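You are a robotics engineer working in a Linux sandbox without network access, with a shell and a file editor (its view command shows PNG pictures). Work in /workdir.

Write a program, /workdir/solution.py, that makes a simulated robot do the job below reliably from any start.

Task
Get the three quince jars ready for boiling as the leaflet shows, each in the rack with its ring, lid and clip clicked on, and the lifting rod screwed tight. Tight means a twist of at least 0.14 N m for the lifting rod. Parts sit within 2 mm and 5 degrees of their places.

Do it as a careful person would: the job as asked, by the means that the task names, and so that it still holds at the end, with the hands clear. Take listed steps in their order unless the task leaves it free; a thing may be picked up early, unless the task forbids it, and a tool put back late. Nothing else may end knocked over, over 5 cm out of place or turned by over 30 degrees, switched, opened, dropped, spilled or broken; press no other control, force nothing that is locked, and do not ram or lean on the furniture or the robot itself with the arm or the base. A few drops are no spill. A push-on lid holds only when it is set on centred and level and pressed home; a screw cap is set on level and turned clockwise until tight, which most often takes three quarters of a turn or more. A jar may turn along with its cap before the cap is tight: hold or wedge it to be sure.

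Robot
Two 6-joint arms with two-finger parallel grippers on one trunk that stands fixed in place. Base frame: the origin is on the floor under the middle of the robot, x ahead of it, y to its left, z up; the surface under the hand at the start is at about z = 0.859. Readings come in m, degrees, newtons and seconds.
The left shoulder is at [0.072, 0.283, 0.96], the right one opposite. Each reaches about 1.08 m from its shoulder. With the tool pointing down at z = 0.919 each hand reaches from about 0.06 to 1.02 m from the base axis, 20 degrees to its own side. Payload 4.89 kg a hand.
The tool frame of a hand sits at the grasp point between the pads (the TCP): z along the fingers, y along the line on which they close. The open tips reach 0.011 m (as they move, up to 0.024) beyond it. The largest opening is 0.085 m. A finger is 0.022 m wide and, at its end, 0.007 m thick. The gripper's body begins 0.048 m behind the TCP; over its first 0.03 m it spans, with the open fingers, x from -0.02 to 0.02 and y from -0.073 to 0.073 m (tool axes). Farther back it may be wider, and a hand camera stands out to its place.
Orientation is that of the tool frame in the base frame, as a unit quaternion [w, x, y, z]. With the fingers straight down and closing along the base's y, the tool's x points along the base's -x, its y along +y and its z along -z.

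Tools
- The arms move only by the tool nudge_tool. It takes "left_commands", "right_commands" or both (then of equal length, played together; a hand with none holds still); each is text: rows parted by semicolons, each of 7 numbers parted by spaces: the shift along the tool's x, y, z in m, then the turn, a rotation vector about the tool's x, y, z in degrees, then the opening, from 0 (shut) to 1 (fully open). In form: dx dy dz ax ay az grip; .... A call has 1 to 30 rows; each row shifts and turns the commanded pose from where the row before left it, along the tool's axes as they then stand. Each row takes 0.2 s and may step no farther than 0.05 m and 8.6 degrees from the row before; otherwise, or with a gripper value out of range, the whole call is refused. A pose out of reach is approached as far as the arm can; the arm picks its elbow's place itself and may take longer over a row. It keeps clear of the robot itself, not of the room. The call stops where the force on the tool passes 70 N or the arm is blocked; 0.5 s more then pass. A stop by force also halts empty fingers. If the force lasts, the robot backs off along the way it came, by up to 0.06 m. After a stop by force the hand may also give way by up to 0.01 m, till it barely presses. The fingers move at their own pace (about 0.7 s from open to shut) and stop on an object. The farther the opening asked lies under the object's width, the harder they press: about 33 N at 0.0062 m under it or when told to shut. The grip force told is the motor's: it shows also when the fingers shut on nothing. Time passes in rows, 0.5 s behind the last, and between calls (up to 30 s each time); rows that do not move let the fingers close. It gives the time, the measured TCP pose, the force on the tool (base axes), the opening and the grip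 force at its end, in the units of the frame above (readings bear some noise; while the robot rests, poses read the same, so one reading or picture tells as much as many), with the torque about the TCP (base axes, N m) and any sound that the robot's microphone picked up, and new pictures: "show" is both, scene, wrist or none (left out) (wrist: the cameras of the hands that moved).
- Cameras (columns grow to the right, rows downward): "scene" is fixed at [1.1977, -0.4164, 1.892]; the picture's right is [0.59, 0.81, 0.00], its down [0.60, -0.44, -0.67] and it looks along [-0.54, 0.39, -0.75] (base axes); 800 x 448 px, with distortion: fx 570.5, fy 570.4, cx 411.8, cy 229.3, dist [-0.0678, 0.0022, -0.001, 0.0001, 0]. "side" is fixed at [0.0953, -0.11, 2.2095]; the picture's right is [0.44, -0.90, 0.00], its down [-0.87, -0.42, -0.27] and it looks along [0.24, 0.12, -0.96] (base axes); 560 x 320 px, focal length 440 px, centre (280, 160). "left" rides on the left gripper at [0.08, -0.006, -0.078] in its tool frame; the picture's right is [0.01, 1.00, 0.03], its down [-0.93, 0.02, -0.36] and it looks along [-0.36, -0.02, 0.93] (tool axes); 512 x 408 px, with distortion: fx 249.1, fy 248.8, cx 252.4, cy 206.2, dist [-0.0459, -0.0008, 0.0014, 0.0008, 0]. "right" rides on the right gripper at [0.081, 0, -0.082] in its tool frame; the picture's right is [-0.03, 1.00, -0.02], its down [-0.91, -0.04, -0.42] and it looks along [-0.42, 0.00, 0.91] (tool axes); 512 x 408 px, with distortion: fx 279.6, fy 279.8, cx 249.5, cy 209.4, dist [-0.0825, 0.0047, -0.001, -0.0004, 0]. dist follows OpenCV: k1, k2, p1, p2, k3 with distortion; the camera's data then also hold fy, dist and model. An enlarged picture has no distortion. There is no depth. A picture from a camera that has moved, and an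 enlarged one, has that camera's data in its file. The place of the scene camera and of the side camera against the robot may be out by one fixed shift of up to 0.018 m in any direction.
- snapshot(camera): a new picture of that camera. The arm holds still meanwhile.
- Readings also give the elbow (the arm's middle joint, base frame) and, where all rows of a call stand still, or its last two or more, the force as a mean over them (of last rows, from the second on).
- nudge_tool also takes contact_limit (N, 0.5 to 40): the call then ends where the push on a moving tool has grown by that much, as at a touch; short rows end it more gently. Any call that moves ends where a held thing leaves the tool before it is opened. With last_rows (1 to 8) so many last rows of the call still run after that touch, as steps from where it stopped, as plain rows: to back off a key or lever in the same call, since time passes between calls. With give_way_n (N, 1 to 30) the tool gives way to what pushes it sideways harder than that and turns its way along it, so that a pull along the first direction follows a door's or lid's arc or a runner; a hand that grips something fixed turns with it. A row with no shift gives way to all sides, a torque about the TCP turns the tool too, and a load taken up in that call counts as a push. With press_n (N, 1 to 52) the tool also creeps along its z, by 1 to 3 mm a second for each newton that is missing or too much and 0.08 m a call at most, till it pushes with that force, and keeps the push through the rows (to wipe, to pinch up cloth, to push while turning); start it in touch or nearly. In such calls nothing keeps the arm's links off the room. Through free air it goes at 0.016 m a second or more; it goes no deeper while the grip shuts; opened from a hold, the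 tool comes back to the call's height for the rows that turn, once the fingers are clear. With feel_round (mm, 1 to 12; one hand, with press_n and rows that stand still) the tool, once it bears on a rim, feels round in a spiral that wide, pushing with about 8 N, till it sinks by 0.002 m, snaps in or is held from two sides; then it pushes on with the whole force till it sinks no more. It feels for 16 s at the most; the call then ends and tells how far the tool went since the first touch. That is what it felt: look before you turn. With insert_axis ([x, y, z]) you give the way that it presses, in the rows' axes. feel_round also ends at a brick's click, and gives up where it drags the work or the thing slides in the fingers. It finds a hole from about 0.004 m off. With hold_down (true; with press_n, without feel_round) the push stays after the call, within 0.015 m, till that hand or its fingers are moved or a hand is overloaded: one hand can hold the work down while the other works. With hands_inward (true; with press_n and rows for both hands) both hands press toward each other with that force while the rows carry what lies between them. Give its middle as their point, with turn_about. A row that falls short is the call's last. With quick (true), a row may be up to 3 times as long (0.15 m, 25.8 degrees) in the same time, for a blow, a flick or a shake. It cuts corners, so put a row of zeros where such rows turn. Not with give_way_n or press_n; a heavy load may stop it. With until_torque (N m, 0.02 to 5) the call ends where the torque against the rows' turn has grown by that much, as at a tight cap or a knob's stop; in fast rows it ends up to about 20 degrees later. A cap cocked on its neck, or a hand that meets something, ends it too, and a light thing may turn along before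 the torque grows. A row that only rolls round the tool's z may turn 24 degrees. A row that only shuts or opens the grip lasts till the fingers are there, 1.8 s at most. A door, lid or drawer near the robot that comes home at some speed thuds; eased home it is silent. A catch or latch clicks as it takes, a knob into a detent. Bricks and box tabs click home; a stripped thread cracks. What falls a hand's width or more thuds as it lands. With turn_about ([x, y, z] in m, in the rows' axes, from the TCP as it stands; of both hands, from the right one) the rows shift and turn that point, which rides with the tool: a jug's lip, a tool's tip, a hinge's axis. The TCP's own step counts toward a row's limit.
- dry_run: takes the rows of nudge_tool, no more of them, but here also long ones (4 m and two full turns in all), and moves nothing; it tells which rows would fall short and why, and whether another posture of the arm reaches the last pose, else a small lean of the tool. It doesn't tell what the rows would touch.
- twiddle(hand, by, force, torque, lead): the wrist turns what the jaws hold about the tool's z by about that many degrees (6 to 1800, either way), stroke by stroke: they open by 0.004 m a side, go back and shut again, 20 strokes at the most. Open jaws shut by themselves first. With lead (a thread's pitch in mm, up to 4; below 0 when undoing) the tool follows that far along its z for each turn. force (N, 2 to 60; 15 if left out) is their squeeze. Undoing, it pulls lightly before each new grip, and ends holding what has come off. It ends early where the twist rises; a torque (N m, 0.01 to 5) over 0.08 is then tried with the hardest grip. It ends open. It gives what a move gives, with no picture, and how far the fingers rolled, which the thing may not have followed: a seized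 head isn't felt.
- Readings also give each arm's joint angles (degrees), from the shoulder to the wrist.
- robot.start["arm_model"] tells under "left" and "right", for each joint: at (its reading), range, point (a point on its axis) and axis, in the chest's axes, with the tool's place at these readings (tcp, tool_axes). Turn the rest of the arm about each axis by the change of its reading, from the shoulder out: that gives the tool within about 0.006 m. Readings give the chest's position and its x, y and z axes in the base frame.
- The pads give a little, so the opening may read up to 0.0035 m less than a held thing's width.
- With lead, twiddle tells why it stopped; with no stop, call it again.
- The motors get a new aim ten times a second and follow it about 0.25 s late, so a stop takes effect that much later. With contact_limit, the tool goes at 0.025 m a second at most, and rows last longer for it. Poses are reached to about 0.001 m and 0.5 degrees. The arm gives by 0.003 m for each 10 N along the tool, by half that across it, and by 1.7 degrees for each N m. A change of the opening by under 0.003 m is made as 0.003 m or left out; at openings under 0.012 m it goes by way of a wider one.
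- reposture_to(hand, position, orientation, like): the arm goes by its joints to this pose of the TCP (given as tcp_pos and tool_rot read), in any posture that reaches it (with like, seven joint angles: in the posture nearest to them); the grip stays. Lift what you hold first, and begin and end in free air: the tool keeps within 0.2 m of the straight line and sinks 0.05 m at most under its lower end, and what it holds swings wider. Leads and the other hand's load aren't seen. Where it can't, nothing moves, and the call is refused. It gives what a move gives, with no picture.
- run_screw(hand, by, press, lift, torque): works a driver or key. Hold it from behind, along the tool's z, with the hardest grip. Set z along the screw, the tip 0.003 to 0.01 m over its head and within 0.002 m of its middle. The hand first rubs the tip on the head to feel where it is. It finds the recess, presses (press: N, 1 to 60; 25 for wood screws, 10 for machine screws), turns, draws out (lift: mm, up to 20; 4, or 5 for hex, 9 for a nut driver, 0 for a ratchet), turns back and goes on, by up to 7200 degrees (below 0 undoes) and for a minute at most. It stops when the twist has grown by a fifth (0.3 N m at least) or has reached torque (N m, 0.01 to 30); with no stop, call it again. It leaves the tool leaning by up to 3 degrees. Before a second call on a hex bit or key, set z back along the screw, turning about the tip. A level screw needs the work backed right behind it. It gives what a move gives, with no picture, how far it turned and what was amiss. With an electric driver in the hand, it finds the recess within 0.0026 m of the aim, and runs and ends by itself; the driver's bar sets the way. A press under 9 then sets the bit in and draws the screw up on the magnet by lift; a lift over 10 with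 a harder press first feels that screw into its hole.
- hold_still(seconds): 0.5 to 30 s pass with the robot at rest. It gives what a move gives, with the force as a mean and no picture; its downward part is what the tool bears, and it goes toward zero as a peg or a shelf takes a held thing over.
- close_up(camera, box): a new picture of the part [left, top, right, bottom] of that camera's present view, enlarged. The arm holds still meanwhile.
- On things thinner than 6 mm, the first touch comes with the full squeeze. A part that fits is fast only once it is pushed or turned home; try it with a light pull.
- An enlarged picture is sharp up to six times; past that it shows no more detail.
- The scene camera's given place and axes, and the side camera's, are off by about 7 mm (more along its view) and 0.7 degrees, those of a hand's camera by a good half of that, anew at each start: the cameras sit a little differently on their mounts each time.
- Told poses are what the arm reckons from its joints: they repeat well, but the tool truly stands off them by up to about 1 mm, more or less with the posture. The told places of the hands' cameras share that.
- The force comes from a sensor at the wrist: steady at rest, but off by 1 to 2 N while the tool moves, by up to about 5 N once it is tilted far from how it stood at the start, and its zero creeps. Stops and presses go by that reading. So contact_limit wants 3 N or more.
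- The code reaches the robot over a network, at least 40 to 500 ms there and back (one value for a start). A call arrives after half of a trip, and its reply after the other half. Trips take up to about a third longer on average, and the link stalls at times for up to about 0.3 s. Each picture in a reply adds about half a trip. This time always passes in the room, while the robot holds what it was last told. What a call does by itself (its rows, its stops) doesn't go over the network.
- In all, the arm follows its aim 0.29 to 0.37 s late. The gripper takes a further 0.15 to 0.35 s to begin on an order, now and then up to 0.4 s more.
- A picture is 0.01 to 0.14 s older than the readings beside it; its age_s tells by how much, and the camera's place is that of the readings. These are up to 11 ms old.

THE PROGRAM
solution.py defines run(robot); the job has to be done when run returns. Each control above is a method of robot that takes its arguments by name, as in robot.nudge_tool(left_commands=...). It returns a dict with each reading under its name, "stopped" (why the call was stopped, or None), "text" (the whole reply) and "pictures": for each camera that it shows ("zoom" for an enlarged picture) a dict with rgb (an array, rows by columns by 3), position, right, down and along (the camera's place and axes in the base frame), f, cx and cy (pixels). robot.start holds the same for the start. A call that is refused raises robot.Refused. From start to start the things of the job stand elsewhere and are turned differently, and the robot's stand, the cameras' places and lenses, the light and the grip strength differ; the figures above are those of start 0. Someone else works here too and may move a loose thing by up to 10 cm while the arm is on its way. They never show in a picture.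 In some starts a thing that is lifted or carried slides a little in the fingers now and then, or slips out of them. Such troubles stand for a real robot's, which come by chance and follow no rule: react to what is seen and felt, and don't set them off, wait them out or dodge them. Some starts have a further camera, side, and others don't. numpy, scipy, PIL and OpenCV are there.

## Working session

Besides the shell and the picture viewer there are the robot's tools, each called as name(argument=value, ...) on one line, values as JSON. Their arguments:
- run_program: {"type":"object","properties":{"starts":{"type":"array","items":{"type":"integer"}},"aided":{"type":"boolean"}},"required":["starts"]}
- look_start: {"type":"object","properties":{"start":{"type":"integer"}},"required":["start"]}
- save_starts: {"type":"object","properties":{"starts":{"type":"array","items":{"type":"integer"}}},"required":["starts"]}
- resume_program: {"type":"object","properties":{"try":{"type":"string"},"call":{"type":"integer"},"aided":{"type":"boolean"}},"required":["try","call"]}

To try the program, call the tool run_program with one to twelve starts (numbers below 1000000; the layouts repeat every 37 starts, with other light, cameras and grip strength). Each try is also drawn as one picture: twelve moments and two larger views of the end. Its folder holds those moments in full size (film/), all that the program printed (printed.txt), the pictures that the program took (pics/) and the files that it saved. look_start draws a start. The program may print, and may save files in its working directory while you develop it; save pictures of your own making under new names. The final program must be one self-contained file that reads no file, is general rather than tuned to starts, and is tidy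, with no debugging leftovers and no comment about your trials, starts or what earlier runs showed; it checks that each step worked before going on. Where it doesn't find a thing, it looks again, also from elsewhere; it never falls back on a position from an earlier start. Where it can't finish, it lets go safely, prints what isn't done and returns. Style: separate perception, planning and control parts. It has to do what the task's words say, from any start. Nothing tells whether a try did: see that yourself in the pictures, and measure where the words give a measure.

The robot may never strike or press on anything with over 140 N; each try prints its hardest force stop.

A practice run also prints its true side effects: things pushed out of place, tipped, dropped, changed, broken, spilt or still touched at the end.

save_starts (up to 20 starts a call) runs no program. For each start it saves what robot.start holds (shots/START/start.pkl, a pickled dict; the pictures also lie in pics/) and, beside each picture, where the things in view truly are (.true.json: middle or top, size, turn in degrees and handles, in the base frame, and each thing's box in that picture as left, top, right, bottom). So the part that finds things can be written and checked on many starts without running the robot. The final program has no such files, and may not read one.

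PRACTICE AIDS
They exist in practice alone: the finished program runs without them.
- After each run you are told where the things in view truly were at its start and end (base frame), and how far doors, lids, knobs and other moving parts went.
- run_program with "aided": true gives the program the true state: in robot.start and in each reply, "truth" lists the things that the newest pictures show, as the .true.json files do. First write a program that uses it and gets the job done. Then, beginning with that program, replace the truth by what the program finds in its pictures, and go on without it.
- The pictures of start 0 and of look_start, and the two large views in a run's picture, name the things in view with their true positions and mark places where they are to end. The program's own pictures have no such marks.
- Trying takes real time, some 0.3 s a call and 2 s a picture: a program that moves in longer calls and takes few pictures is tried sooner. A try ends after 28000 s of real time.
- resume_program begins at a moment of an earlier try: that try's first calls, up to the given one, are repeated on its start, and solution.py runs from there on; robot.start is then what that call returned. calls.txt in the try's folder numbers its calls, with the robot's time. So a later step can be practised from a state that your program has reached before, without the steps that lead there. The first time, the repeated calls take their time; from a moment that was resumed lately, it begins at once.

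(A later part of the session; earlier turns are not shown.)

run_program(starts=[120,121,122,124,125,126,127,128,129,131,132,133])

```text
start 120: the program ran to its end; ended at 1519 s after 787 calls; force stops 0; side effects: none; picture: runs/046_start120/film.png
truly, at the start (base frame, m): bottling rack middle [0.513, 0.101, 0.877], turned -101.0 degrees; bottling jar middle [0.645, 0.491, 0.909], turned 55.0 degrees; rubber ring middle [0.585, -0.097, 0.884], turned 4.0 degrees; glass lid middle [0.384, -0.25, 0.881], turned 75.0 degrees; bottling jar middle [0.461, 0.428, 0.909], turned -159.0 degrees; rubber ring middle [0.586, -0.19, 0.884], turned 162.0 degrees; glass lid middle [0.483, -0.181, 0.881], turned 122.0 degrees; bottling jar middle [0.711, 0.405, 0.909], turned -10.0 degrees; rubber ring middle [0.586, -0.276, 0.884], turned 177.0 degrees; glass lid middle [0.48, -0.279, 0.881], turned 142.0 degrees; spring clip middle [0.41, 0.248, 0.868], turned -125.0 degrees; spring clip middle [0.693, 0.276, 0.894], turned 24.0 degrees; spring clip middle [0.533, 0.272, 0.88], turned -50.0 degrees; lifting rod middle [0.622, 0.416, 0.886], turned -51.0 degrees; hazelnut cup middle [0.674, -0.399, 0.9], turned -126.0 degrees; bottling rack right board middle [0.522, -0.183, 0.873], turned -92.0 degrees
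truly, at the end (base frame, m): bottling rack middle [0.513, 0.101, 0.877], turned -101.0 degrees; bottling jar middle [0.479, 0.061, 0.905], turned 32.0 degrees; rubber ring middle [0.572, 0.09, 0.933], turned -12.0 degrees; glass lid middle [0.567, 0.091, 0.941], turned 109.0 degrees; bottling jar middle [0.567, 0.091, 0.905], turned 167.0 degrees; rubber ring middle [0.502, 0.15, 0.933], turned -11.0 degrees; glass lid middle [0.496, 0.152, 0.941], turned 153.0 degrees; bottling jar middle [0.496, 0.151, 0.905], turned -41.0 degrees; rubber ring middle [0.485, 0.059, 0.933], turned -14.0 degrees; glass lid middle [0.479, 0.062, 0.941], turned 176.0 degrees; spring clip middle [0.479, 0.061, 0.941], turned 79.0 degrees; spring clip middle [0.567, 0.091, 0.941], turned -101.0 degrees; spring clip middle [0.496, 0.151, 0.941], turned 79.0 degrees; lifting rod middle [0.513, 0.101, 0.951], turned -72.0 degrees; bottling rack left board middle [0.583, 0.376, 0.882], turned -83.0 degrees; hazelnut cup middle [0.674, -0.399, 0.9], turned -126.0 degrees
truly, parts that move: fondue fork drawer slides from 0 (shut) to 361 (open) mm: 0 at the start, 0 to 0 on the way, 0 at the end
All three jars are closed in the rack, and the lifting rod is tight.

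start 121: the program ran to its end; ended at 1829 s after 806 calls; force stops 0; side effects: none; picture: runs/046_start121/film.png
truly, at the start (base frame, m): bottling rack middle [0.591, 0.058, 0.869], turned -63.0 degrees; bottling jar middle [0.622, 0.388, 0.902], turned -10.0 degrees; rubber ring middle [0.709, -0.127, 0.876], turned 17.0 degrees; glass lid middle [0.607, -0.141, 0.873], turned 169.0 degrees; bottling jar middle [0.695, 0.41, 0.902], turned 134.0 degrees; rubber ring middle [0.727, -0.219, 0.876], turned 30.0 degrees; glass lid middle [0.546, -0.246, 0.873], turned -135.0 degrees; bottling jar middle [0.617, 0.294, 0.902], turned 9.0 degrees; rubber ring middle [0.748, -0.304, 0.876], turned -165.0 degrees; glass lid middle [0.651, -0.26, 0.873], turned -87.0 degrees; spring clip middle [0.503, 0.294, 0.872], turned 100.0 degrees; spring clip middle [0.802, 0.213, 0.87], turned 45.0 degrees; spring clip middle [0.543, 0.4, 0.872], turned -135.0 degrees; lifting rod middle [0.74, 0.333, 0.876], turned 48.0 degrees; bottling rack right board middle [0.663, -0.228, 0.864], turned -77.0 degrees; bottling rack left board middle [0.636, 0.311, 0.875], turned -85.0 degrees
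truly, at the end (base frame, m): bottling rack middle [0.591, 0.058, 0.869], turned -63.0 degrees; bottling jar middle [0.589, 0.002, 0.898], turned -54.0 degrees; rubber ring middle [0.647, 0.085, 0.927], turned 27.0 degrees; glass lid middle [0.641, 0.083, 0.936], turned -174.0 degrees; bottling jar middle [0.545, 0.088, 0.898], turned 82.0 degrees; rubber ring middle [0.594, 0.004, 0.927], turned 27.0 degrees; glass lid middle [0.588, 0.002, 0.936], turned -123.0 degrees; bottling jar middle [0.641, 0.083, 0.898], turned 7.0 degrees; rubber ring middle [0.55, 0.091, 0.927], turned 29.0 degrees; glass lid middle [0.544, 0.088, 0.936], turned -55.0 degrees; spring clip middle [0.545, 0.088, 0.935], turned 117.0 degrees; spring clip middle [0.589, 0.002, 0.935], turned -63.0 degrees; spring clip middle [0.641, 0.083, 0.935], turned 117.0 degrees; lifting rod middle [0.591, 0.058, 0.946], turned 37.0 degrees; bottling rack left board middle [0.636, 0.311, 0.875], turned -85.0 degrees
All three jars are closed in the rack, and the lifting rod is tight.

start 122: the program ran to its end; ended at 1644 s after 822 calls; force stops 0; side effects: none; picture: runs/046_start122/film.png
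truly, at the start (base frame, m): bottling rack middle [0.729, -0.001, 0.866], turned -87.0 degrees; bottling jar middle [0.633, 0.363, 0.899], turned -43.0 degrees; rubber ring middle [0.759, -0.17, 0.872], turned 13.0 degrees; glass lid middle [0.646, -0.151, 0.87], turned -13.0 degrees; bottling jar middle [0.728, 0.404, 0.899], turned 14.0 degrees; rubber ring middle [0.76, -0.262, 0.872], turned 165.0 degrees; glass lid middle [0.627, -0.299, 0.87], turned -65.0 degrees; bottling jar middle [0.791, 0.09, 0.882], turned 8.0 degrees; rubber ring middle [0.75, -0.359, 0.872], turned 180.0 degrees; glass lid middle [0.604, -0.375, 0.87], turned -94.0 degrees; spring clip middle [0.735, 0.284, 0.869], turned 66.0 degrees; spring clip middle [0.843, 0.372, 0.869], turned 84.0 degrees; spring clip middle [0.85, 0.148, 0.869], turned -69.0 degrees; lifting rod middle [0.643, 0.175, 0.869], turned -92.0 degrees; bottling rack left board middle [0.723, 0.277, 0.872], turned -101.0 degrees; bottling rack right board middle [0.688, -0.258, 0.861], turned -93.0 degrees
truly, at the end (base frame, m): bottling rack middle [0.729, -0.001, 0.866], turned -87.0 degrees; bottling jar middle [0.785, 0.001, 0.895], turned -67.0 degrees; rubber ring middle [0.791, 0.0, 0.924], turned 3.0 degrees; glass lid middle [0.7, 0.045, 0.932], turned 4.0 degrees; bottling jar middle [0.705, -0.05, 0.895], turned -22.0 degrees; rubber ring middle [0.711, -0.051, 0.924], turned 3.0 degrees; glass lid middle [0.704, -0.05, 0.932], turned -47.0 degrees; bottling jar middle [0.7, 0.045, 0.895], turned 109.0 degrees; rubber ring middle [0.706, 0.046, 0.924], turned 4.0 degrees; glass lid middle [0.785, 0.001, 0.932], turned -67.0 degrees; spring clip middle [0.705, -0.05, 0.932], turned 92.0 degrees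; spring clip middle [0.785, 0.001, 0.932], turned 92.0 degrees; spring clip middle [0.7, 0.045, 0.932], turned 92.0 degrees; lifting rod middle [0.729, -0.001, 0.943], turned 165.0 degrees
Trying again: the ring slipped out of the fingers.
All three jars are closed in the rack, and the lifting rod is tight.

start 124: the program ran to its end; ended at 1853 s after 860 calls; force stops 0; side effects: none; picture: runs/046_start124/film.png
truly, at the start (base frame, m): bottling rack middle [0.595, -0.038, 0.868], turned -18.0 degrees; bottling jar middle [0.563, 0.256, 0.899], turned 125.0 degrees; rubber ring middle [0.683, -0.243, 0.876], turned 179.0 degrees; glass lid middle [0.463, -0.321, 0.873], turned -179.0 degrees; bottling jar middle [0.61, 0.422, 0.879], turned 170.0 degrees; rubber ring middle [0.674, -0.331, 0.876], turned 173.0 degrees; glass lid middle [0.528, -0.323, 0.873], turned 36.0 degrees; bottling jar middle [0.702, 0.248, 0.899], turned 48.0 degrees; rubber ring middle [0.668, -0.43, 0.876], turned 162.0 degrees; glass lid middle [0.53, -0.41, 0.873], turned 77.0 degrees; spring clip middle [0.788, 0.315, 0.866], turned 43.0 degrees; spring clip middle [0.487, 0.235, 0.871], turned 65.0 degrees; spring clip middle [0.681, 0.33, 0.871], turned 99.0 degrees; lifting rod middle [0.572, 0.144, 0.874], turned 25.0 degrees; bottling rack right board middle [0.609, -0.328, 0.865], turned -94.0 degrees; bottling rack left board middle [0.622, 0.237, 0.874], turned -96.0 degrees
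truly, at the end (base frame, m): bottling rack middle [0.595, -0.038, 0.868], turned -18.0 degrees; bottling jar middle [0.63, -0.077, 0.896], turned 106.0 degrees; rubber ring middle [0.632, -0.072, 0.922], turned 71.0 degrees; glass lid middle [0.631, -0.077, 0.93], turned -162.0 degrees; bottling jar middle [0.545, -0.048, 0.896], turned -144.0 degrees; rubber ring middle [0.547, -0.042, 0.922], turned 72.0 degrees; glass lid middle [0.612, 0.011, 0.93], turned 59.0 degrees; bottling jar middle [0.612, 0.011, 0.896], turned 15.0 degrees; rubber ring middle [0.614, 0.016, 0.922], turned 72.0 degrees; glass lid middle [0.545, -0.048, 0.93], turned 119.0 degrees; spring clip middle [0.545, -0.048, 0.93], turned -18.0 degrees; spring clip middle [0.63, -0.077, 0.93], turned -19.0 degrees; spring clip middle [0.612, 0.011, 0.93], turned -19.0 degrees; lifting rod middle [0.595, -0.038, 0.94], turned 149.0 degrees; bottling rack right board middle [0.609, -0.328, 0.865], turned -94.0 degrees; raclette cheese slice middle [0.533, 0.654, 0.862]
Trying again: the jar slipped out of the fingers.
Trying again: the jar slipped out of the fingers.
Trying again: the lid is no longer where it was.
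All three jars are closed in the rack, and the lifting rod is tight.

start 125: the program ran to its end; ended at 891 s after 579 calls; force stops 0; side effects: none; picture: runs/046_start125/film.png
truly, at the start (base frame, m): bottling rack middle [0.469, 0.106, 0.873], turned 104.0 degrees; bottling jar middle [0.453, 0.376, 0.905], turned -173.0 degrees; rubber ring middle [0.575, -0.056, 0.88], turned -3.0 degrees; glass lid middle [0.384, -0.03, 0.877], turned 157.0 degrees; bottling jar middle [0.535, 0.589, 0.884], turned 175.0 degrees; rubber ring middle [0.566, -0.148, 0.88], turned -24.0 degrees; glass lid middle [0.432, -0.131, 0.877], turned 24.0 degrees; bottling jar middle [0.731, 0.345, 0.884], turned 90.0 degrees; rubber ring middle [0.562, -0.242, 0.88], turned 172.0 degrees; glass lid middle [0.441, -0.205, 0.877], turned 122.0 degrees; spring clip middle [0.627, 0.402, 0.875], turned 75.0 degrees; spring clip middle [0.611, 0.517, 0.875], turned -139.0 degrees; spring clip middle [0.532, 0.396, 0.875], turned -79.0 degrees; lifting rod middle [0.469, 0.5, 0.882], turned -7.0 degrees; hazelnut cup middle [0.68, -0.361, 0.896], turned -121.0 degrees; bottling rack right board middle [0.505, -0.144, 0.868], turned -94.0 degrees
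truly, at the end (base frame, m): bottling rack middle [0.469, 0.106, 0.873], turned 104.0 degrees; bottling jar middle [0.484, 0.158, 0.901], turned -170.0 degrees; rubber ring middle [0.575, -0.056, 0.88], turned -3.0 degrees; glass lid middle [0.384, -0.03, 0.877], turned 157.0 degrees; bottling jar middle [0.535, 0.589, 0.884], turned 175.0 degrees; rubber ring middle [0.566, -0.148, 0.88], turned -24.0 degrees; glass lid middle [0.432, -0.131, 0.877], turned 24.0 degrees; bottling jar middle [0.506, 0.067, 0.901], turned -163.0 degrees; rubber ring middle [0.562, -0.242, 0.88], turned 172.0 degrees; glass lid middle [0.441, -0.205, 0.877], turned 122.0 degrees; spring clip middle [0.627, 0.402, 0.875], turned 75.0 degrees; spring clip middle [0.611, 0.517, 0.875], turned -139.0 degrees; spring clip middle [0.532, 0.396, 0.875], turned -79.0 degrees; lifting rod middle [0.469, 0.5, 0.882], turned -7.0 degrees; bottling rack left board middle [0.528, 0.4, 0.878], turned -96.0 degrees; hazelnut cup middle [0.68, -0.361, 0.896], turned -121.0 degrees
truly, parts that move: nutcracker lever turns from 0 (shut) to 62 (open) degrees: -0 at the start, -0 to -0 on the way, -0 at the end
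Giving up: no loose jar is to be seen.
Not fitted: jar, ring, ring, ring, lid, lid, lid, clip, clip, clip, rod

start 126: the program ran to its end; ended at 1647 s after 832 calls; force stops 0; side effects: none; picture: runs/046_start126/film.png
truly, at the start (base frame, m): bottling rack middle [0.551, 0.078, 0.882], turned -95.0 degrees; bottling jar middle [0.413, 0.406, 0.914], turned 33.0 degrees; rubber ring middle [0.564, -0.104, 0.89], turned 5.0 degrees; glass lid middle [0.426, -0.085, 0.887], turned -85.0 degrees; bottling jar middle [0.554, 0.445, 0.914], turned 81.0 degrees; rubber ring middle [0.57, -0.195, 0.89], turned -173.0 degrees; glass lid middle [0.388, -0.219, 0.887], turned -64.0 degrees; bottling jar middle [0.487, 0.381, 0.914], turned -150.0 degrees; rubber ring middle [0.576, -0.286, 0.89], turned -2.0 degrees; glass lid middle [0.484, -0.297, 0.887], turned -41.0 degrees; spring clip middle [0.64, 0.392, 0.884], turned 25.0 degrees; spring clip middle [0.365, 0.465, 0.885], turned -11.0 degrees; spring clip middle [0.601, 0.271, 0.901], turned -153.0 degrees; lifting rod middle [0.539, 0.254, 0.948], turned -136.0 degrees; bottling rack right board middle [0.502, -0.197, 0.878], turned -88.0 degrees; bottling rack left board middle [0.491, 0.363, 0.888], turned -86.0 degrees
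truly, at the end (base frame, m): bottling rack middle [0.552, 0.078, 0.882], turned -95.0 degrees; bottling jar middle [0.531, 0.126, 0.91], turned 13.0 degrees; rubber ring middle [0.537, 0.125, 0.938], turned -5.0 degrees; glass lid middle [0.605, 0.073, 0.946], turned -100.0 degrees; bottling jar middle [0.523, 0.035, 0.91], turned 31.0 degrees; rubber ring middle [0.529, 0.034, 0.938], turned -6.0 degrees; glass lid middle [0.531, 0.125, 0.946], turned -54.0 degrees; bottling jar middle [0.605, 0.074, 0.91], turned 174.0 degrees; rubber ring middle [0.611, 0.072, 0.938], turned -6.0 degrees; glass lid middle [0.523, 0.035, 0.946], turned -6.0 degrees; spring clip middle [0.531, 0.126, 0.946], turned 85.0 degrees; spring clip middle [0.523, 0.035, 0.946], turned 85.0 degrees; spring clip middle [0.605, 0.074, 0.946], turned -95.0 degrees; lifting rod middle [0.552, 0.078, 0.956], turned -175.0 degrees; bottling rack left board middle [0.491, 0.363, 0.888], turned -86.0 degrees; juice glass middle [0.6, 0.558, 0.909], turned 66.0 degrees
Trying again: the lid slipped out of the fingers.
Trying again: the lid is no longer where it was.
All three jars are closed in the rack, and the lifting rod is tight.

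start 127: the program ran to its end; ended at 1554 s after 770 calls; force stops 0; side effects: none; picture: runs/046_start127/film.png
truly, at the start (base frame, m): bottling rack middle [0.645, 0.112, 0.866], turned 105.0 degrees; bottling jar middle [0.613, 0.479, 0.898], turned 29.0 degrees; rubber ring middle [0.765, -0.048, 0.874], turned -177.0 degrees; glass lid middle [0.668, -0.054, 0.871], turned 53.0 degrees; bottling jar middle [0.728, 0.486, 0.898], turned -27.0 degrees; rubber ring middle [0.755, -0.14, 0.874], turned 176.0 degrees; glass lid middle [0.555, -0.107, 0.871], turned 76.0 degrees; bottling jar middle [0.832, 0.437, 0.898], turned 151.0 degrees; rubber ring middle [0.744, -0.233, 0.874], turned 178.0 degrees; glass lid middle [0.617, -0.129, 0.871], turned 173.0 degrees; spring clip middle [0.7, 0.402, 0.869], turned 42.0 degrees; spring clip middle [0.797, 0.274, 0.883], turned -169.0 degrees; spring clip middle [0.612, 0.415, 0.869], turned 175.0 degrees; lifting rod middle [0.614, 0.313, 0.879], turned -7.0 degrees; bottling rack left board middle [0.7, 0.398, 0.872], turned -103.0 degrees; bottling rack right board middle [0.687, -0.136, 0.862], turned -95.0 degrees
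truly, at the end (base frame, m): bottling rack middle [0.645, 0.111, 0.866], turned 105.0 degrees; bottling jar middle [0.683, 0.074, 0.894], turned 29.0 degrees; rubber ring middle [0.589, 0.095, 0.922], turned -165.0 degrees; glass lid middle [0.683, 0.074, 0.93], turned 68.0 degrees; bottling jar middle [0.659, 0.164, 0.894], turned -9.0 degrees; rubber ring middle [0.653, 0.163, 0.922], turned -173.0 degrees; glass lid middle [0.594, 0.097, 0.93], turned 86.0 degrees; bottling jar middle [0.594, 0.097, 0.894], turned 136.0 degrees; rubber ring middle [0.677, 0.072, 0.922], turned -164.0 degrees; glass lid middle [0.658, 0.163, 0.93], turned -171.0 degrees; spring clip middle [0.659, 0.164, 0.93], turned 103.0 degrees; spring clip middle [0.594, 0.097, 0.93], turned 105.0 degrees; spring clip middle [0.683, 0.074, 0.93], turned 105.0 degrees; lifting rod middle [0.645, 0.111, 0.941], turned 13.0 degrees
All three jars are closed in the rack, and the lifting rod is tight.

start 128: the program ran to its end; ended at 1826 s after 866 calls; force stops 0; side effects: none; picture: runs/046_start128/film.png
truly, at the start (base frame, m): bottling rack middle [0.541, 0.144, 0.868], turned -71.0 degrees; bottling jar middle [0.445, 0.324, 0.901], turned 139.0 degrees; rubber ring middle [0.644, -0.014, 0.875], turned -165.0 degrees; glass lid middle [0.552, -0.005, 0.872], turned -115.0 degrees; bottling jar middle [0.49, 0.485, 0.901], turned -41.0 degrees; rubber ring middle [0.658, -0.101, 0.875], turned 2.0 degrees; glass lid middle [0.565, -0.117, 0.872], turned 30.0 degrees; bottling jar middle [0.625, 0.523, 0.901], turned 103.0 degrees; rubber ring middle [0.665, -0.191, 0.875], turned 1.0 degrees; glass lid middle [0.452, -0.207, 0.872], turned 86.0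 degrees; spring clip middle [0.657, 0.272, 0.859], turned -25.0 degrees; spring clip middle [0.505, 0.285, 0.871], turned -62.0 degrees; spring clip middle [0.413, 0.473, 0.871], turned -34.0 degrees; lifting rod middle [0.518, 0.424, 0.878], turned 165.0 degrees; bottling rack right board middle [0.589, -0.11, 0.863], turned -82.0 degrees; bottling rack left board middle [0.541, 0.421, 0.874], turned -71.0 degrees
truly, at the end (base frame, m): bottling rack middle [0.541, 0.144, 0.868], turned -71.0 degrees; bottling jar middle [0.594, 0.161, 0.897], turned 129.0 degrees; rubber ring middle [0.536, 0.092, 0.926], turned 20.0 degrees; glass lid middle [0.5, 0.18, 0.934], turned -116.0 degrees; bottling jar middle [0.531, 0.09, 0.897], turned -112.0 degrees; rubber ring middle [0.599, 0.163, 0.926], turned 19.0 degrees; glass lid middle [0.53, 0.09, 0.934], turned 69.0 degrees; bottling jar middle [0.5, 0.18, 0.897], turned 63.0 degrees; rubber ring middle [0.506, 0.182, 0.926], turned 18.0 degrees; glass lid middle [0.594, 0.162, 0.934], turned 72.0 degrees; spring clip middle [0.5, 0.18, 0.934], turned 109.0 degrees; spring clip middle [0.594, 0.161, 0.934], turned 109.0 degrees; spring clip middle [0.531, 0.09, 0.934], turned 109.0 degrees; lifting rod middle [0.541, 0.144, 0.945], turned -21.0 degrees; bottling rack left board middle [0.541, 0.421, 0.874], turned -71.0 degrees
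truly, parts that move: fondue fork drawer slides from 0 (shut) to 361 (open) mm: 0 at the start, 0 to 0 on the way, 0 at the end
Trying again: the lid is no longer where it was.
Trying again: the clip was missed.
All three jars are closed in the rack, and the lifting rod is tight.

start 129: the program ran to its end; ended at 1722 s after 823 calls; force stops 0; side effects: none; picture: runs/046_start129/film.png
truly, at the start (base frame, m): bottling rack middle [0.569, 0.092, 0.877], turned -87.0 degrees; bottling jar middle [0.511, 0.488, 0.909], turned 20.0 degrees; rubber ring middle [0.618, -0.095, 0.884], turned -23.0 degrees; glass lid middle [0.521, -0.077, 0.882], turned -152.0 degrees; bottling jar middle [0.543, 0.22, 0.898], turned -70.0 degrees; rubber ring middle [0.615, -0.178, 0.884], turned -20.0 degrees; glass lid middle [0.436, -0.24, 0.882], turned 156.0 degrees; bottling jar middle [0.765, 0.305, 0.888], turned 86.0 degrees; rubber ring middle [0.613, -0.264, 0.884], turned -15.0 degrees; glass lid middle [0.5, -0.287, 0.882], turned 10.0 degrees; spring clip middle [0.409, 0.232, 0.868], turned 174.0 degrees; spring clip middle [0.583, 0.371, 0.88], turned 122.0 degrees; spring clip middle [0.653, 0.476, 0.88], turned 43.0 degrees; lifting rod middle [0.444, 0.434, 0.886], turned -83.0 degrees; bottling rack left board middle [0.557, 0.377, 0.883], turned -97.0 degrees; bottling rack right board middle [0.552, -0.18, 0.873], turned -91.0 degrees
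truly, at the end (base frame, m): bottling rack middle [0.569, 0.092, 0.877], turned -87.0 degrees; bottling jar middle [0.54, 0.137, 0.906], turned -27.0 degrees; rubber ring middle [0.552, 0.044, 0.934], turned 4.0 degrees; glass lid middle [0.546, 0.044, 0.942], turned -124.0 degrees; bottling jar middle [0.624, 0.095, 0.906], turned -12.0 degrees; rubber ring middle [0.63, 0.095, 0.934], turned 5.0 degrees; glass lid middle [0.625, 0.095, 0.942], turned 169.0 degrees; bottling jar middle [0.545, 0.044, 0.906], turned 130.0 degrees; rubber ring middle [0.546, 0.137, 0.934], turned 2.0 degrees; glass lid middle [0.54, 0.137, 0.942], turned 44.0 degrees; spring clip middle [0.545, 0.044, 0.942], turned 93.0 degrees; spring clip middle [0.54, 0.137, 0.942], turned 93.0 degrees; spring clip middle [0.624, 0.095, 0.942], turned 93.0 degrees; lifting rod middle [0.569, 0.092, 0.952], turned -34.0 degrees; bottling rack left board middle [0.557, 0.377, 0.883], turned -97.0 degrees; bottling rack right board middle [0.553, -0.179, 0.873], turned -91.0 degrees
All three jars are closed in the rack, and the lifting rod is tight.

start 131: the program ran to its end; ended at 1727 s after 804 calls; force stops 0; side effects: none; picture: runs/046_start131/film.png
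truly, at the start (base frame, m): bottling rack middle [0.652, 0.064, 0.87], turned -79.0 degrees; bottling jar middle [0.503, 0.367, 0.902], turned -100.0 degrees; rubber ring middle [0.686, -0.141, 0.876], turned -21.0 degrees; glass lid middle [0.62, -0.101, 0.874], turned -14.0 degrees; bottling jar middle [0.527, 0.458, 0.902], turned 51.0 degrees; rubber ring middle [0.675, -0.227, 0.876], turned -18.0 degrees; glass lid middle [0.561, -0.21, 0.874], turned -14.0 degrees; bottling jar middle [0.682, 0.311, 0.902], turned -135.0 degrees; rubber ring middle [0.672, -0.325, 0.876], turned 9.0 degrees; glass lid middle [0.53, -0.323, 0.874], turned 115.0 degrees; spring clip middle [0.509, 0.173, 0.861], turned -171.0 degrees; spring clip middle [0.763, 0.297, 0.873], turned 141.0 degrees; spring clip middle [0.609, 0.357, 0.873], turned -17.0 degrees; lifting rod middle [0.693, 0.405, 0.879], turned -173.0 degrees; bottling rack right board middle [0.617, -0.226, 0.865], turned -94.0 degrees; bottling rack left board middle [0.631, 0.323, 0.876], turned -93.0 degrees
truly, at the end (base frame, m): bottling rack middle [0.652, 0.064, 0.87], turned -79.0 degrees; bottling jar middle [0.635, 0.013, 0.898], turned -135.0 degrees; rubber ring middle [0.64, 0.014, 0.926], turned 12.0 degrees; glass lid middle [0.704, 0.075, 0.934], turned -8.0 degrees; bottling jar middle [0.618, 0.105, 0.898], turned -44.0 degrees; rubber ring middle [0.624, 0.107, 0.926], turned 9.0 degrees; glass lid middle [0.618, 0.106, 0.934], turned 7.0 degrees; bottling jar middle [0.704, 0.075, 0.898], turned -155.0 degrees; rubber ring middle [0.709, 0.076, 0.926], turned 12.0 degrees; glass lid middle [0.635, 0.013, 0.934], turned 166.0 degrees; spring clip middle [0.635, 0.013, 0.934], turned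 100.0 degrees; spring clip middle [0.704, 0.075, 0.934], turned 100.0 degrees; spring clip middle [0.618, 0.105, 0.934], turned 101.0 degrees; lifting rod middle [0.652, 0.064, 0.945], turned -164.0 degrees; bottling rack left board middle [0.631, 0.323, 0.876], turned -93.0 degrees
All three jars are closed in the rack, and the lifting rod is tight.

start 132: the program ran to its end; ended at 1712 s after 824 calls; force stops 0; side effects: none; picture: runs/046_start132/film.png
truly, at the start (base frame, m): bottling rack middle [0.508, 0.156, 0.87], turned -73.0 degrees; bottling jar middle [0.684, 0.324, 0.896], turned 94.0 degrees; rubber ring middle [0.629, -0.019, 0.877], turned -171.0 degrees; glass lid middle [0.434, -0.028, 0.874], turned 39.0 degrees; bottling jar middle [0.455, 0.538, 0.902], turned 146.0 degrees; rubber ring middle [0.643, -0.105, 0.877], turned -165.0 degrees; glass lid middle [0.473, -0.142, 0.874], turned 16.0 degrees; bottling jar middle [0.719, 0.405, 0.882], turned 97.0 degrees; rubber ring middle [0.651, -0.196, 0.877], turned 5.0 degrees; glass lid middle [0.501, -0.221, 0.874], turned -178.0 degrees; spring clip middle [0.377, 0.499, 0.873], turned 170.0 degrees; spring clip middle [0.576, 0.492, 0.873], turned -17.0 degrees; spring clip middle [0.486, 0.453, 0.873], turned -157.0 degrees; lifting rod middle [0.377, 0.385, 0.873], turned -122.0 degrees; bottling rack right board middle [0.572, -0.115, 0.866], turned -84.0 degrees; bottling rack left board middle [0.505, 0.429, 0.876], turned -83.0 degrees
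truly, at the end (base frame, m): bottling rack middle [0.508, 0.156, 0.87], turned -73.0 degrees; bottling jar middle [0.47, 0.193, 0.899], turned 124.0 degrees; rubber ring middle [0.502, 0.106, 0.926], turned 16.0 degrees; glass lid middle [0.56, 0.171, 0.934], turned 36.0 degrees; bottling jar middle [0.56, 0.171, 0.899], turned 45.0 degrees; rubber ring middle [0.565, 0.173, 0.926], turned 16.0 degrees; glass lid middle [0.496, 0.105, 0.934], turned 58.0 degrees; bottling jar middle [0.497, 0.105, 0.899], turned 143.0 degrees; rubber ring middle [0.475, 0.194, 0.926], turned 20.0 degrees; glass lid middle [0.47, 0.193, 0.934], turned -146.0 degrees; spring clip middle [0.56, 0.171, 0.934], turned 107.0 degrees; spring clip middle [0.497, 0.105, 0.934], turned 106.0 degrees; spring clip middle [0.47, 0.193, 0.934], turned 107.0 degrees; lifting rod middle [0.508, 0.156, 0.944], turned -42.0 degrees; bottling rack left board middle [0.505, 0.429, 0.876], turned -83.0 degrees; juice glass middle [0.642, 0.635, 0.901], turned 96.0 degrees
Trying again: the lid is no longer where it was.
All three jars are closed in the rack, and the lifting rod is tight.

start 133: the program ran to its end; ended at 1720 s after 781 calls; force stops 0; side effects: none; picture: runs/046_start133/film.png
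truly, at the start (base frame, m): bottling rack middle [0.625, -0.026, 0.882], turned -100.0 degrees; bottling jar middle [0.562, 0.358, 0.916], turned -95.0 degrees; rubber ring middle [0.721, -0.187, 0.889], turned -5.0 degrees; glass lid middle [0.534, -0.162, 0.886], turned 172.0 degrees; bottling jar middle [0.632, 0.355, 0.916], turned 148.0 degrees; rubber ring middle [0.711, -0.281, 0.889], turned -8.0 degrees; glass lid middle [0.575, -0.275, 0.886], turned -52.0 degrees; bottling jar middle [0.581, 0.249, 0.916], turned 48.0 degrees; rubber ring middle [0.701, -0.368, 0.889], turned -4.0 degrees; glass lid middle [0.597, -0.37, 0.886], turned 166.0 degrees; spring clip middle [0.802, 0.187, 0.902], turned -66.0 degrees; spring clip middle [0.744, 0.349, 0.885], turned -118.0 degrees; spring clip middle [0.862, 0.147, 0.885], turned -158.0 degrees; lifting rod middle [0.64, 0.23, 0.892], turned -144.0 degrees; bottling rack right board middle [0.649, -0.272, 0.877], turned -95.0 degrees; bottling rack left board middle [0.695, 0.251, 0.888], turned -80.0 degrees
truly, at the end (base frame, m): bottling rack middle [0.625, -0.026, 0.882], turned -100.0 degrees; bottling jar middle [0.681, -0.036, 0.912], turned -106.0 degrees; rubber ring middle [0.595, -0.071, 0.941], turned -9.0 degrees; glass lid middle [0.589, -0.07, 0.949], turned 177.0 degrees; bottling jar middle [0.589, -0.07, 0.912], turned 178.0 degrees; rubber ring middle [0.612, 0.026, 0.941], turned -9.0 degrees; glass lid middle [0.606, 0.026, 0.949], turned -32.0 degrees; bottling jar middle [0.607, 0.026, 0.912], turned -3.0 degrees; rubber ring middle [0.687, -0.037, 0.941], turned -9.0 degrees; glass lid middle [0.681, -0.037, 0.949], turned -173.0 degrees; spring clip middle [0.589, -0.07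, 0.949], turned -100.0 degrees; spring clip middle [0.607, 0.026, 0.949], turned 80.0 degrees; spring clip middle [0.681, -0.036, 0.949], turned 80.0 degrees; lifting rod middle [0.625, -0.026, 0.96], turned -55.0 degrees; bottling rack right board middle [0.649, -0.272, 0.877], turned -95.0 degrees
All three jars are closed in the rack, and the lifting rod is tight.
```

```bash
cd /workdir
cat dev/src/m_lookout.py; cat dev/clean.py
```

```text
# ======================================================================================
# Control: taking the cameras where they are needed
# ======================================================================================

@dataclass
class Sighting:
    """A loose part as a hand has seen it from near by."""

    hand: Hand
    part: Part
    T: np.ndarray
    views: list
    obstacles: np.ndarray


class Lookout:
    """Looks for things and keeps what it has found: the rack, the parts that are `fitted` to it
    (as part, seat and pose in the rack's frame), and `leads` to the places of loose parts."""

    def __init__(self, hands, planner):
        self.hands, self.planner = hands, planner
        self.rack = None
        self.fitted = []
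        self.volumes = []
        self.blocks = []
        self.leads = {}
        self.vacated = []

    def fitted_cloud(self, leave_out=None):
        """Points of the parts on all seats but one."""
        clouds = [apply(self.rack.T @ T, part.shape.cloud)
                  for part, seat, T in self.fitted if seat != leave_out]
        return np.vstack([np.empty((0, 3)), *clouds])

    @staticmethod
    def tour(hand, poses, point=None, radius=None):
        """Pictures from those of the poses that the hand can get to."""
        views = []
        for T in poses:
            with suppress(NoWay):
                hand.travel(T, FULL_OPENING)
                views.append(hand.look(point, radius))
        return views

    def scan_room(self):
        """Finds what stands so tall that the hands have to go round it."""
        for hand in self.hands:
            hand.move(pose(hand.aim[:3, :3], [*hand.aim[:2, 3], PARKING_HEIGHT]))
            hand.park()
        points = []
        for hand in self.hands:
            for pitch, y in ((48, 0.16), (0, 0.1), (0, 0.38)):
                views = []
                for dx, dy, dz in ((0.025, 0, 0.05), (0, 0, 0), (0, 0.06, 0)):
                    place = [0.52 + dx, hand.side * (y + dy), PARKING_HEIGHT + dz]
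                    hand.travel(pose(rot(EY, -pitch) @ DOWN, place))
                    views.append(hand.look())
                points.append(stereo_points(views[1], views[::2], 0.18, 1.0))
                self.planner.note_tall(np.vstack(points))
            hand.park()

    def search_rack(self, hand):
        """The rack, as first seen from one of several places high over the table."""
        z = self.rack.centre[2] if self.rack else NOMINAL_TABLE + PLATE_HEIGHT
        hand.other.park()
        for height, y, x in itertools.product((0.32, 0.25), (0.05, 0.17, -0.07), (0.58, 0.48, 0.68)):
            over = pose(DOWN, [x, y, z + height])
            for view in self.tour(hand, self.planner.vantage(hand, [over], np.array([x, y, z]))):
                rack = spot_rack(view, z, self.rack.filled if self.rack else ())
                if rack and self.rack:
                    rack = refit_rack(view, rack, self.rack)
                if rack:
                    return rack
        raise Setback("the rack is not to be seen")

    def calibrate(self, hand):
        """Measures the rack, and how the hand's camera sits, from views all round."""
        centre = (self.rack or self.search_rack(hand)).centre
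        hand.other.park()
        hand.fix, views = np.eye(4), []
        for yaw, bank, pitch, x, y, distance in (
                (0, 0, 0, 0.04, 0.09, 0.31), (0, -25, 0, 0.03, 0, 0.29), (-85, 0, 0, 0, -0.05, 0.29),
                (0, 0, 0, 0.04, -0.09, 0.31), (0, 0, -20, 0.03, 0, 0.3), (85, 0, 0, 0, 0.05, 0.29),
                (0, 0, 0, 0.05, 0, 0.23)):
            R = rot(EX, hand.side * bank) @ rot(EY, pitch) @ rot(EZ, hand.side * yaw) @ DOWN
            T = hand.viewpoint(centre + [x, hand.side * y, 0], R, distance)
            views += self.tour(hand, self.planner.vantage(hand, [T], centre), centre, 0.1)
        result = calibrate(views, centre[2])
        if result is None:
            self.rack = None
            raise Setback("the rack could not be measured")
        self.rack, hand.fix = result
        self.planner.table = self.rack.table

    def survey(self, wide=False):
        """Takes pictures of the table on both sides of the rack."""
        self.volumes, self.leads, self.vacated = [], {}, []
        rows = np.arange(-0.25, 0.3, 0.13) if wide else np.array([-0.11, 0.03, 0.17])
        columns = np.arange(0.0, 0.62, 0.06) if wide else np.arange(0.05, 0.5, 0.06)
        for hand in self.hands[::-1]:
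            hand.other.park()
            views = []
            for i, x in enumerate(rows):
                for j, y in enumerate(columns[::(-1) ** i]):
                    point = self.rack.centre + [x + 0.025 * (-1) ** j, hand.side * y, 0]
                    over = self.planner.vantage(hand, [pose(DOWN, point + EZ * 0.2)], point)
                    views += self.tour(hand, over)
            spread = np.array([(rows[0] - 0.13, columns[0] - 0.06), (rows[-1] + 0.13, columns[-1] + 0.08)])
            corners = self.rack.centre[:2] + spread * [1, hand.side]
            self.volumes.append(EdgeVolume(views, corners.min(0), corners.max(0), self.planner.table))
        plain = block(self.rack.scale)
        self.blocks = [(plain, T) for volume in self.volumes
                       for quality, T in volume.find(plain, 12, 0.025, [])[:1] if quality > 1.1]

    def taken(self, part):
        return [part.middle(self.rack.T @ T) for other, _, T in self.fitted if other is part]

    def strike_off(self, part, place):
        """Drops the leads to this place."""
        self.leads[part] = [lead for lead in self.leads.get(part, []) if norm(lead - place) > 0.02]

    def follow_up(self, part, place, first=True):
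        """Notes a place at which to look for such a part."""
        self.strike_off(part, place)
        self.leads[part].insert(0 if first else len(self.leads[part]), place)

    def leads_to(self, part):
        """The places at which to look for such a part, the likeliest first."""
        if part not in self.leads:
            found = [entry for volume in self.volumes
                     for entry in volume.find(part, 30, 0.025, self.taken(part))]
            self.leads[part] = []
            for quality, T in sorted(found, key=lambda entry: entry[0]):
                if quality > 0.6 and all(norm((part.middle(T) - p)[:2]) > 0.015 for p in self.vacated):
                    self.follow_up(part, part.middle(T))
            del self.leads[part][5:]
        return self.leads[part]

    def locate(self, part):
        """Finds a loose part: by the leads, then by a new survey, then by a wider one."""
        for wide in (None, False, True):
            if wide is not None:
                self.survey(wide)
            while self.leads_to(part):
                place = self.leads[part][0]
                self.follow_up(part, place, first=False)
                nearer = min(self.hands, key=lambda hand: norm(hand.arm.base - place))
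                sighting = self.inspect(nearer, part, place)
                self.strike_off(part, place)
                if sighting:
                    return sighting
        raise Impasse(f"no loose {part.name} is to be seen")

    def pin_down(self, part):
        """If the part stands on end, its exact shape replaces the tall points seen on it."""
        if any(lead[2] > self.planner.table + 0.06 for lead in self.leads_to(part)[:1]):
            T = self.locate(part).T
            self.follow_up(part, part.middle(T))
            self.planner.note_tall(np.vstack([self.planner.tall, apply(T, part.shape.cloud)]))

    def inspect(self, hand, part, place):
        """Looks closely for such a part near the place; returns a Sighting or None."""
        table = self.planner.table
        hand.other.park()
        poses = [pose(DOWN, [place[0] + x, place[1] + y, table + 0.185])
                 for x, y in ((0.015, -0.05), (0.07, 0), (0.015, 0.05))]
        place = np.array([*place[:2], min(place[2], table + 0.05)])
        views = self.tour(hand, self.planner.vantage(hand, poses, place), place, 0.11)
        if len(views) < 3:
            return None
        volume = EdgeVolume(views, place[:2] - 0.08, place[:2] + 0.08, table)
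        groups = volume.guesses(part, place, self.taken(part))
        return next(filter(None, (self.examine(hand, part, group, views) for group in groups)), None)

    def examine(self, hand, part, guesses, overhead):
        """Adds views from two sides to those from overhead, and tests the guessed poses on all."""
        views, middle = list(overhead), part.middle(guesses[0])
        obstacles = surroundings(overhead, part, guesses[0], self.planner.table, self.rack.scale)
        for side in (1, -1):
            headings = [side * towards for towards in (115, 135, 95, 155, 75)]
            aside = self.planner.side_view(hand, middle, headings, 48, 0.24, obstacles)
            views += self.tour(hand, aside, middle, part.radius + 0.015)
        fits = [best_fit(part.shape, turned_to_tab(part, T, views), views) for T in guesses]
        score, T = max(fits, key=lambda fit: fit[0])
        if not self.convincing(part, score, T, views):
            return None
        self.planner.forget_tall(apply(T, part.shape.cloud))
        obstacles = surroundings(overhead, part, T, self.planner.table, self.rack.scale)
        tops = [apply(P, plain.swatch) for plain, P in self.blocks
                if agreement(plain.shape, P, views) > plain.likeness]
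        return Sighting(hand, part, T, views, np.vstack([obstacles, *tops, self.fitted_cloud()]))

    def convincing(self, part, score, T, views):
        """Whether this is a loose part, and not just a likeness in what stands in the rack."""
        middle = part.middle(inverse(self.rack.T) @ T)
        over_seat = middle[2] - part.seat - part.shape.middle[2]
        inside = any(norm((middle - P[:3, 3])[:2]) < 0.02 and over_seat < (5 if other is part else -2) * MM
                     for other, _, P in self.fitted)
        return (score > part.likeness and colour_match(part, T, views) > 0.3
                and tab_shows(part, T, views) and not inside)

    def confirm(self, sighting):
        """Makes sure that the part still lies under the fingers."""
        hand, part, T = sighting.hand, sighting.part, sighting.T
        view = hand.look(part.middle(T), part.radius + 0.01)
        seen = fit_outline(part.shape, T, [view], 2 * MM, np.eye(6)[:2])
        if agreement(part.shape, seen, [view]) < 0.3 or apart(seen, T, part.shape.cloud) > 3 * MM:
            raise Astray(part, part.middle(T), "is no longer where it was")
        return seen

    def measure_offered(self, giver, grip):
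        """Measures the load as the hand sees it that is about to take it over."""
        def screened(P):
            fingers = giver.tool, gripper_boxes(giver.width)
            return hidden((P @ taker.mount)[:3, 3], [fingers], apply(T, load.part.shape.cloud)).mean() > 0.3

        taker, load = giver.other, giver.load
        T = giver.tool @ load.T
        ball = load.part.middle(T), load.part.radius + 0.02
        ready, views = backed(T @ grip.T, 0.075), []
        for side in (1, -1):
            poses = [turned(backed(ready, 0.03) @ pose(rot(EZ, roll)), rot(EZ, side * swing), ball[0])
                     for swing in (50, 35, 20) for roll in (0, -90, 90)]
            poses = sorted((P for P in poses if self.planner.free(taker, P)), key=screened)
            views += self.tour(taker, poses[:1], *ball)
        taker.travel(ready, FULL_OPENING)
        views.append(taker.look(*ball))
        change = self.measure_load(giver, [*views, giver.look(*ball)])
        if not load.part.shape.round:
            load.T = inverse(giver.tool) @ best_fit(load.part.shape, giver.tool @ load.T, views)[1]
        return change

    def measure_load(self, hand, views):
        """Brings the load's pose up to date; returns by how much it has changed."""
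        load, before = hand.load, hand.load.T
        score, T = fit_held(load.part.shape, hand.tool @ load.T, hand.tool, views)
        if score < 0.3:
            hand.grip(0)
            raise Setback(f"the {load.part.name} can't be made out in the hand")
        load.T = inverse(hand.tool) @ T
        return apart(before, load.T, load.part.shape.cloud)

    def watch(self, hand, part, T, seat):
        """Views of a part at the rack, from its hand and, across the fingers, from the other one.
        That one looks from a second side if the part is hard to see or has given trouble."""
        def pictures(viewer):
            return viewer.look(self.rack.centre, 0.11), viewer.look(middle, part.radius + 0.02)

        watcher, middle = hand.other, part.middle(T)
        across = heading(hand.aim[:3, 1])
        headings = sorted(watcher.side * np.arange(40, 161, 10),
                          key=lambda a: max(abs(wrap(a - across, 180)), 20) + abs(abs(a) - 100) / 3)
        pairs = [pictures(hand)]
        doubtful = len(seen_outline(part.shape, T, pairs[0][1])[0]) < 25 or hand.load and hand.load.setbacks
        for _ in range(2 if doubtful else 1):
            for aside in self.planner.side_view(watcher, middle, headings, 55, 0.34, self.fitted_cloud(seat)):
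                if apart(aside, watcher.aim, circle(0.1)) > 0.03:
                    watcher.travel(aside, FULL_OPENING)
                pairs.append(pictures(watcher))
                headings = [a for a in headings if abs(wrap(a - heading(pairs[-1][1].eye - middle))) > 35]
        if len(pairs) < 2:
            raise Setback(f"the {watcher.name} hand can't get a view of the rack")
        return self.set_right(*zip(*pairs), seat)

    def set_right(self, overviews, views, seat):
        """The views of a seat, each set right by the holes in its overview of the rack. The rack
        is followed if it has moved."""
        spotted = [spot_rack(view, self.rack.centre[2], self.rack.filled) for view in overviews]
        guess = next(filter(None, spotted), self.rack)
        fits = [refit_rack(view, own or guess, self.rack) for view, own in zip(overviews, spotted)]
        rack = next(filter(None, fits), None)
        others = [*filter(None, fits)] if any(spotted) else [self.rack]
        limit = (7 if any(spotted) else 2.5) * MM
        if rack is None or any(apart(rack.T, other.T, SEATS) > limit for other in others):
            raise RackMoved("the rack is no longer where it was")
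        self.rack = rack
        jars = np.array([[SEATS[other] - [0.025, 0.025, 0], SEATS[other] + [0.025, 0.025, 0.075]]
                         for other in rack.filled if other != seat]) * rack.scale
        for view, fit in zip(views, fits):
            view.blockers.append((rack.T, jars))
            if fit:
                view.T = rack.T @ inverse(fit.T) @ view.T
        return views


"""offline views of a clean run (needs shots/<start>/start.pkl): C=Clean('031_start81'); C.view(i,'left')"""
import sys; sys.path.insert(0,'/workdir/dev')
from util import *
class Clean:
    def __init__(s,run):
        s.run='/workdir/runs/'+run; s.Z=zooms(s.run); st=load(int(run.split('start')[1])); s.mount={}; s.fix={}
        s.t=[float(l.split()[1]) for l in open(s.run+'/calls.txt') if 'close_up' in l]
        for n in ('left','right'):
            tool=pose(Rotation.from_quat(np.roll(st[n+'_tool_rot'],-1)).as_matrix(),st[n+'_tcp_pos']); s.mount[n]=inverse(tool)@View(st['pictures'][n]).told; s.fix[n]=np.eye(4)
        z=NOMINAL_TABLE+PLATE_HEIGHT
        for n,a in (('left',19),('right',26)):
            s.rack,s.fix[n]=calibrate([s.view(i,n) for i in range(a,a+7)],z); z=s.rack.centre[2]
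    def view(s,i,n,w=.085):
        v=View(pic(s.Z[i]),s.fix[n]); v.blockers=[(v.told@inverse(s.mount[n]),gripper_boxes(w)[:-2])]; return v
```

View /workdir/runs/046_start125/film.png

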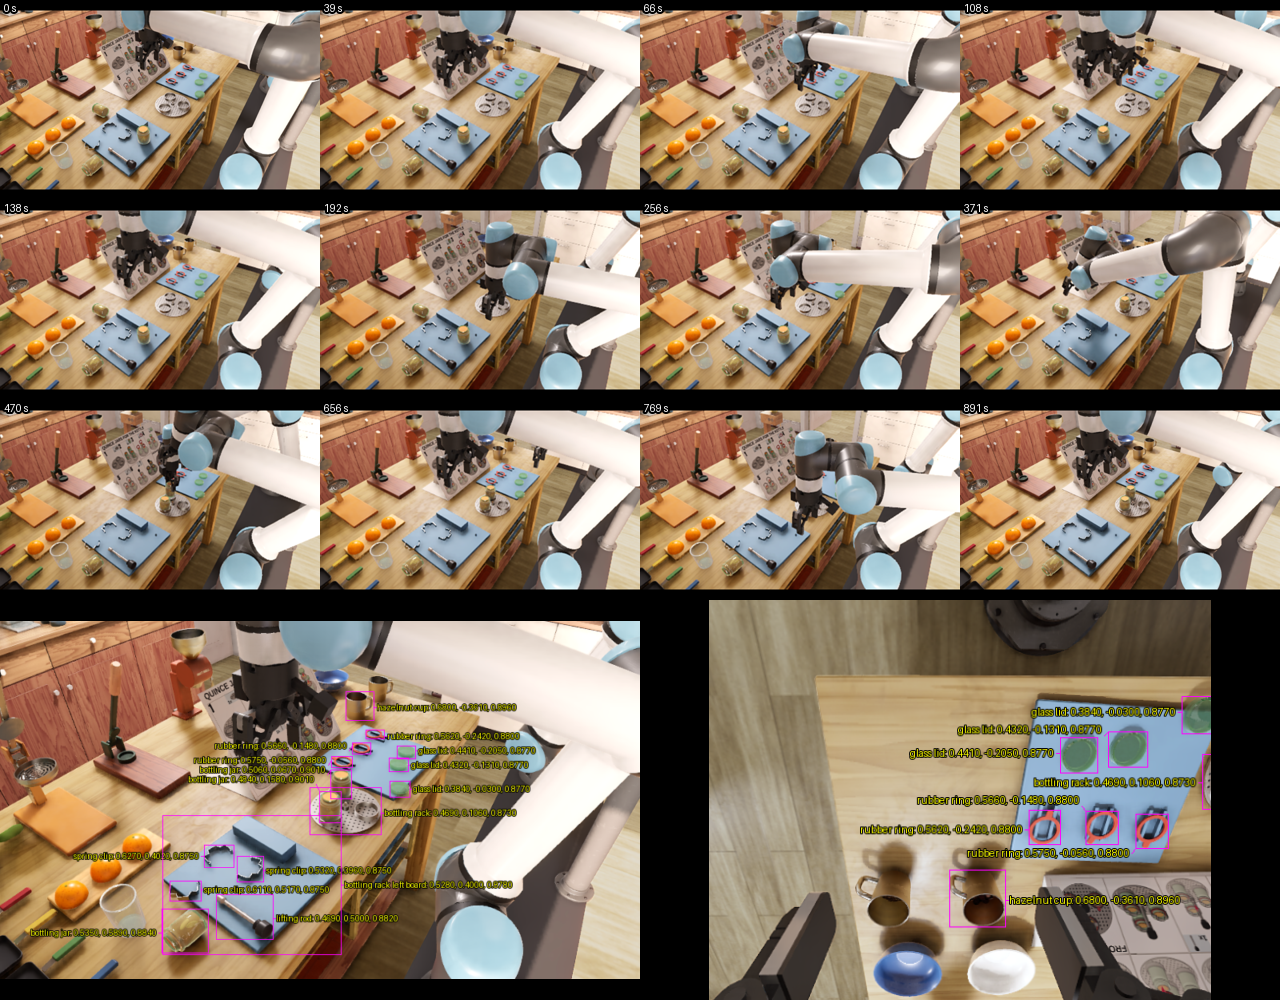

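save_starts(starts=[125,127])

```text
shots/125: start.pkl, pics/000_scene.true.json, pics/000_right.true.json, pics/000_left.true.json, pics/000_side.true.json
shots/127: start.pkl, pics/000_scene.true.json, pics/000_right.true.json, pics/000_left.true.json, pics/000_side.true.json
```

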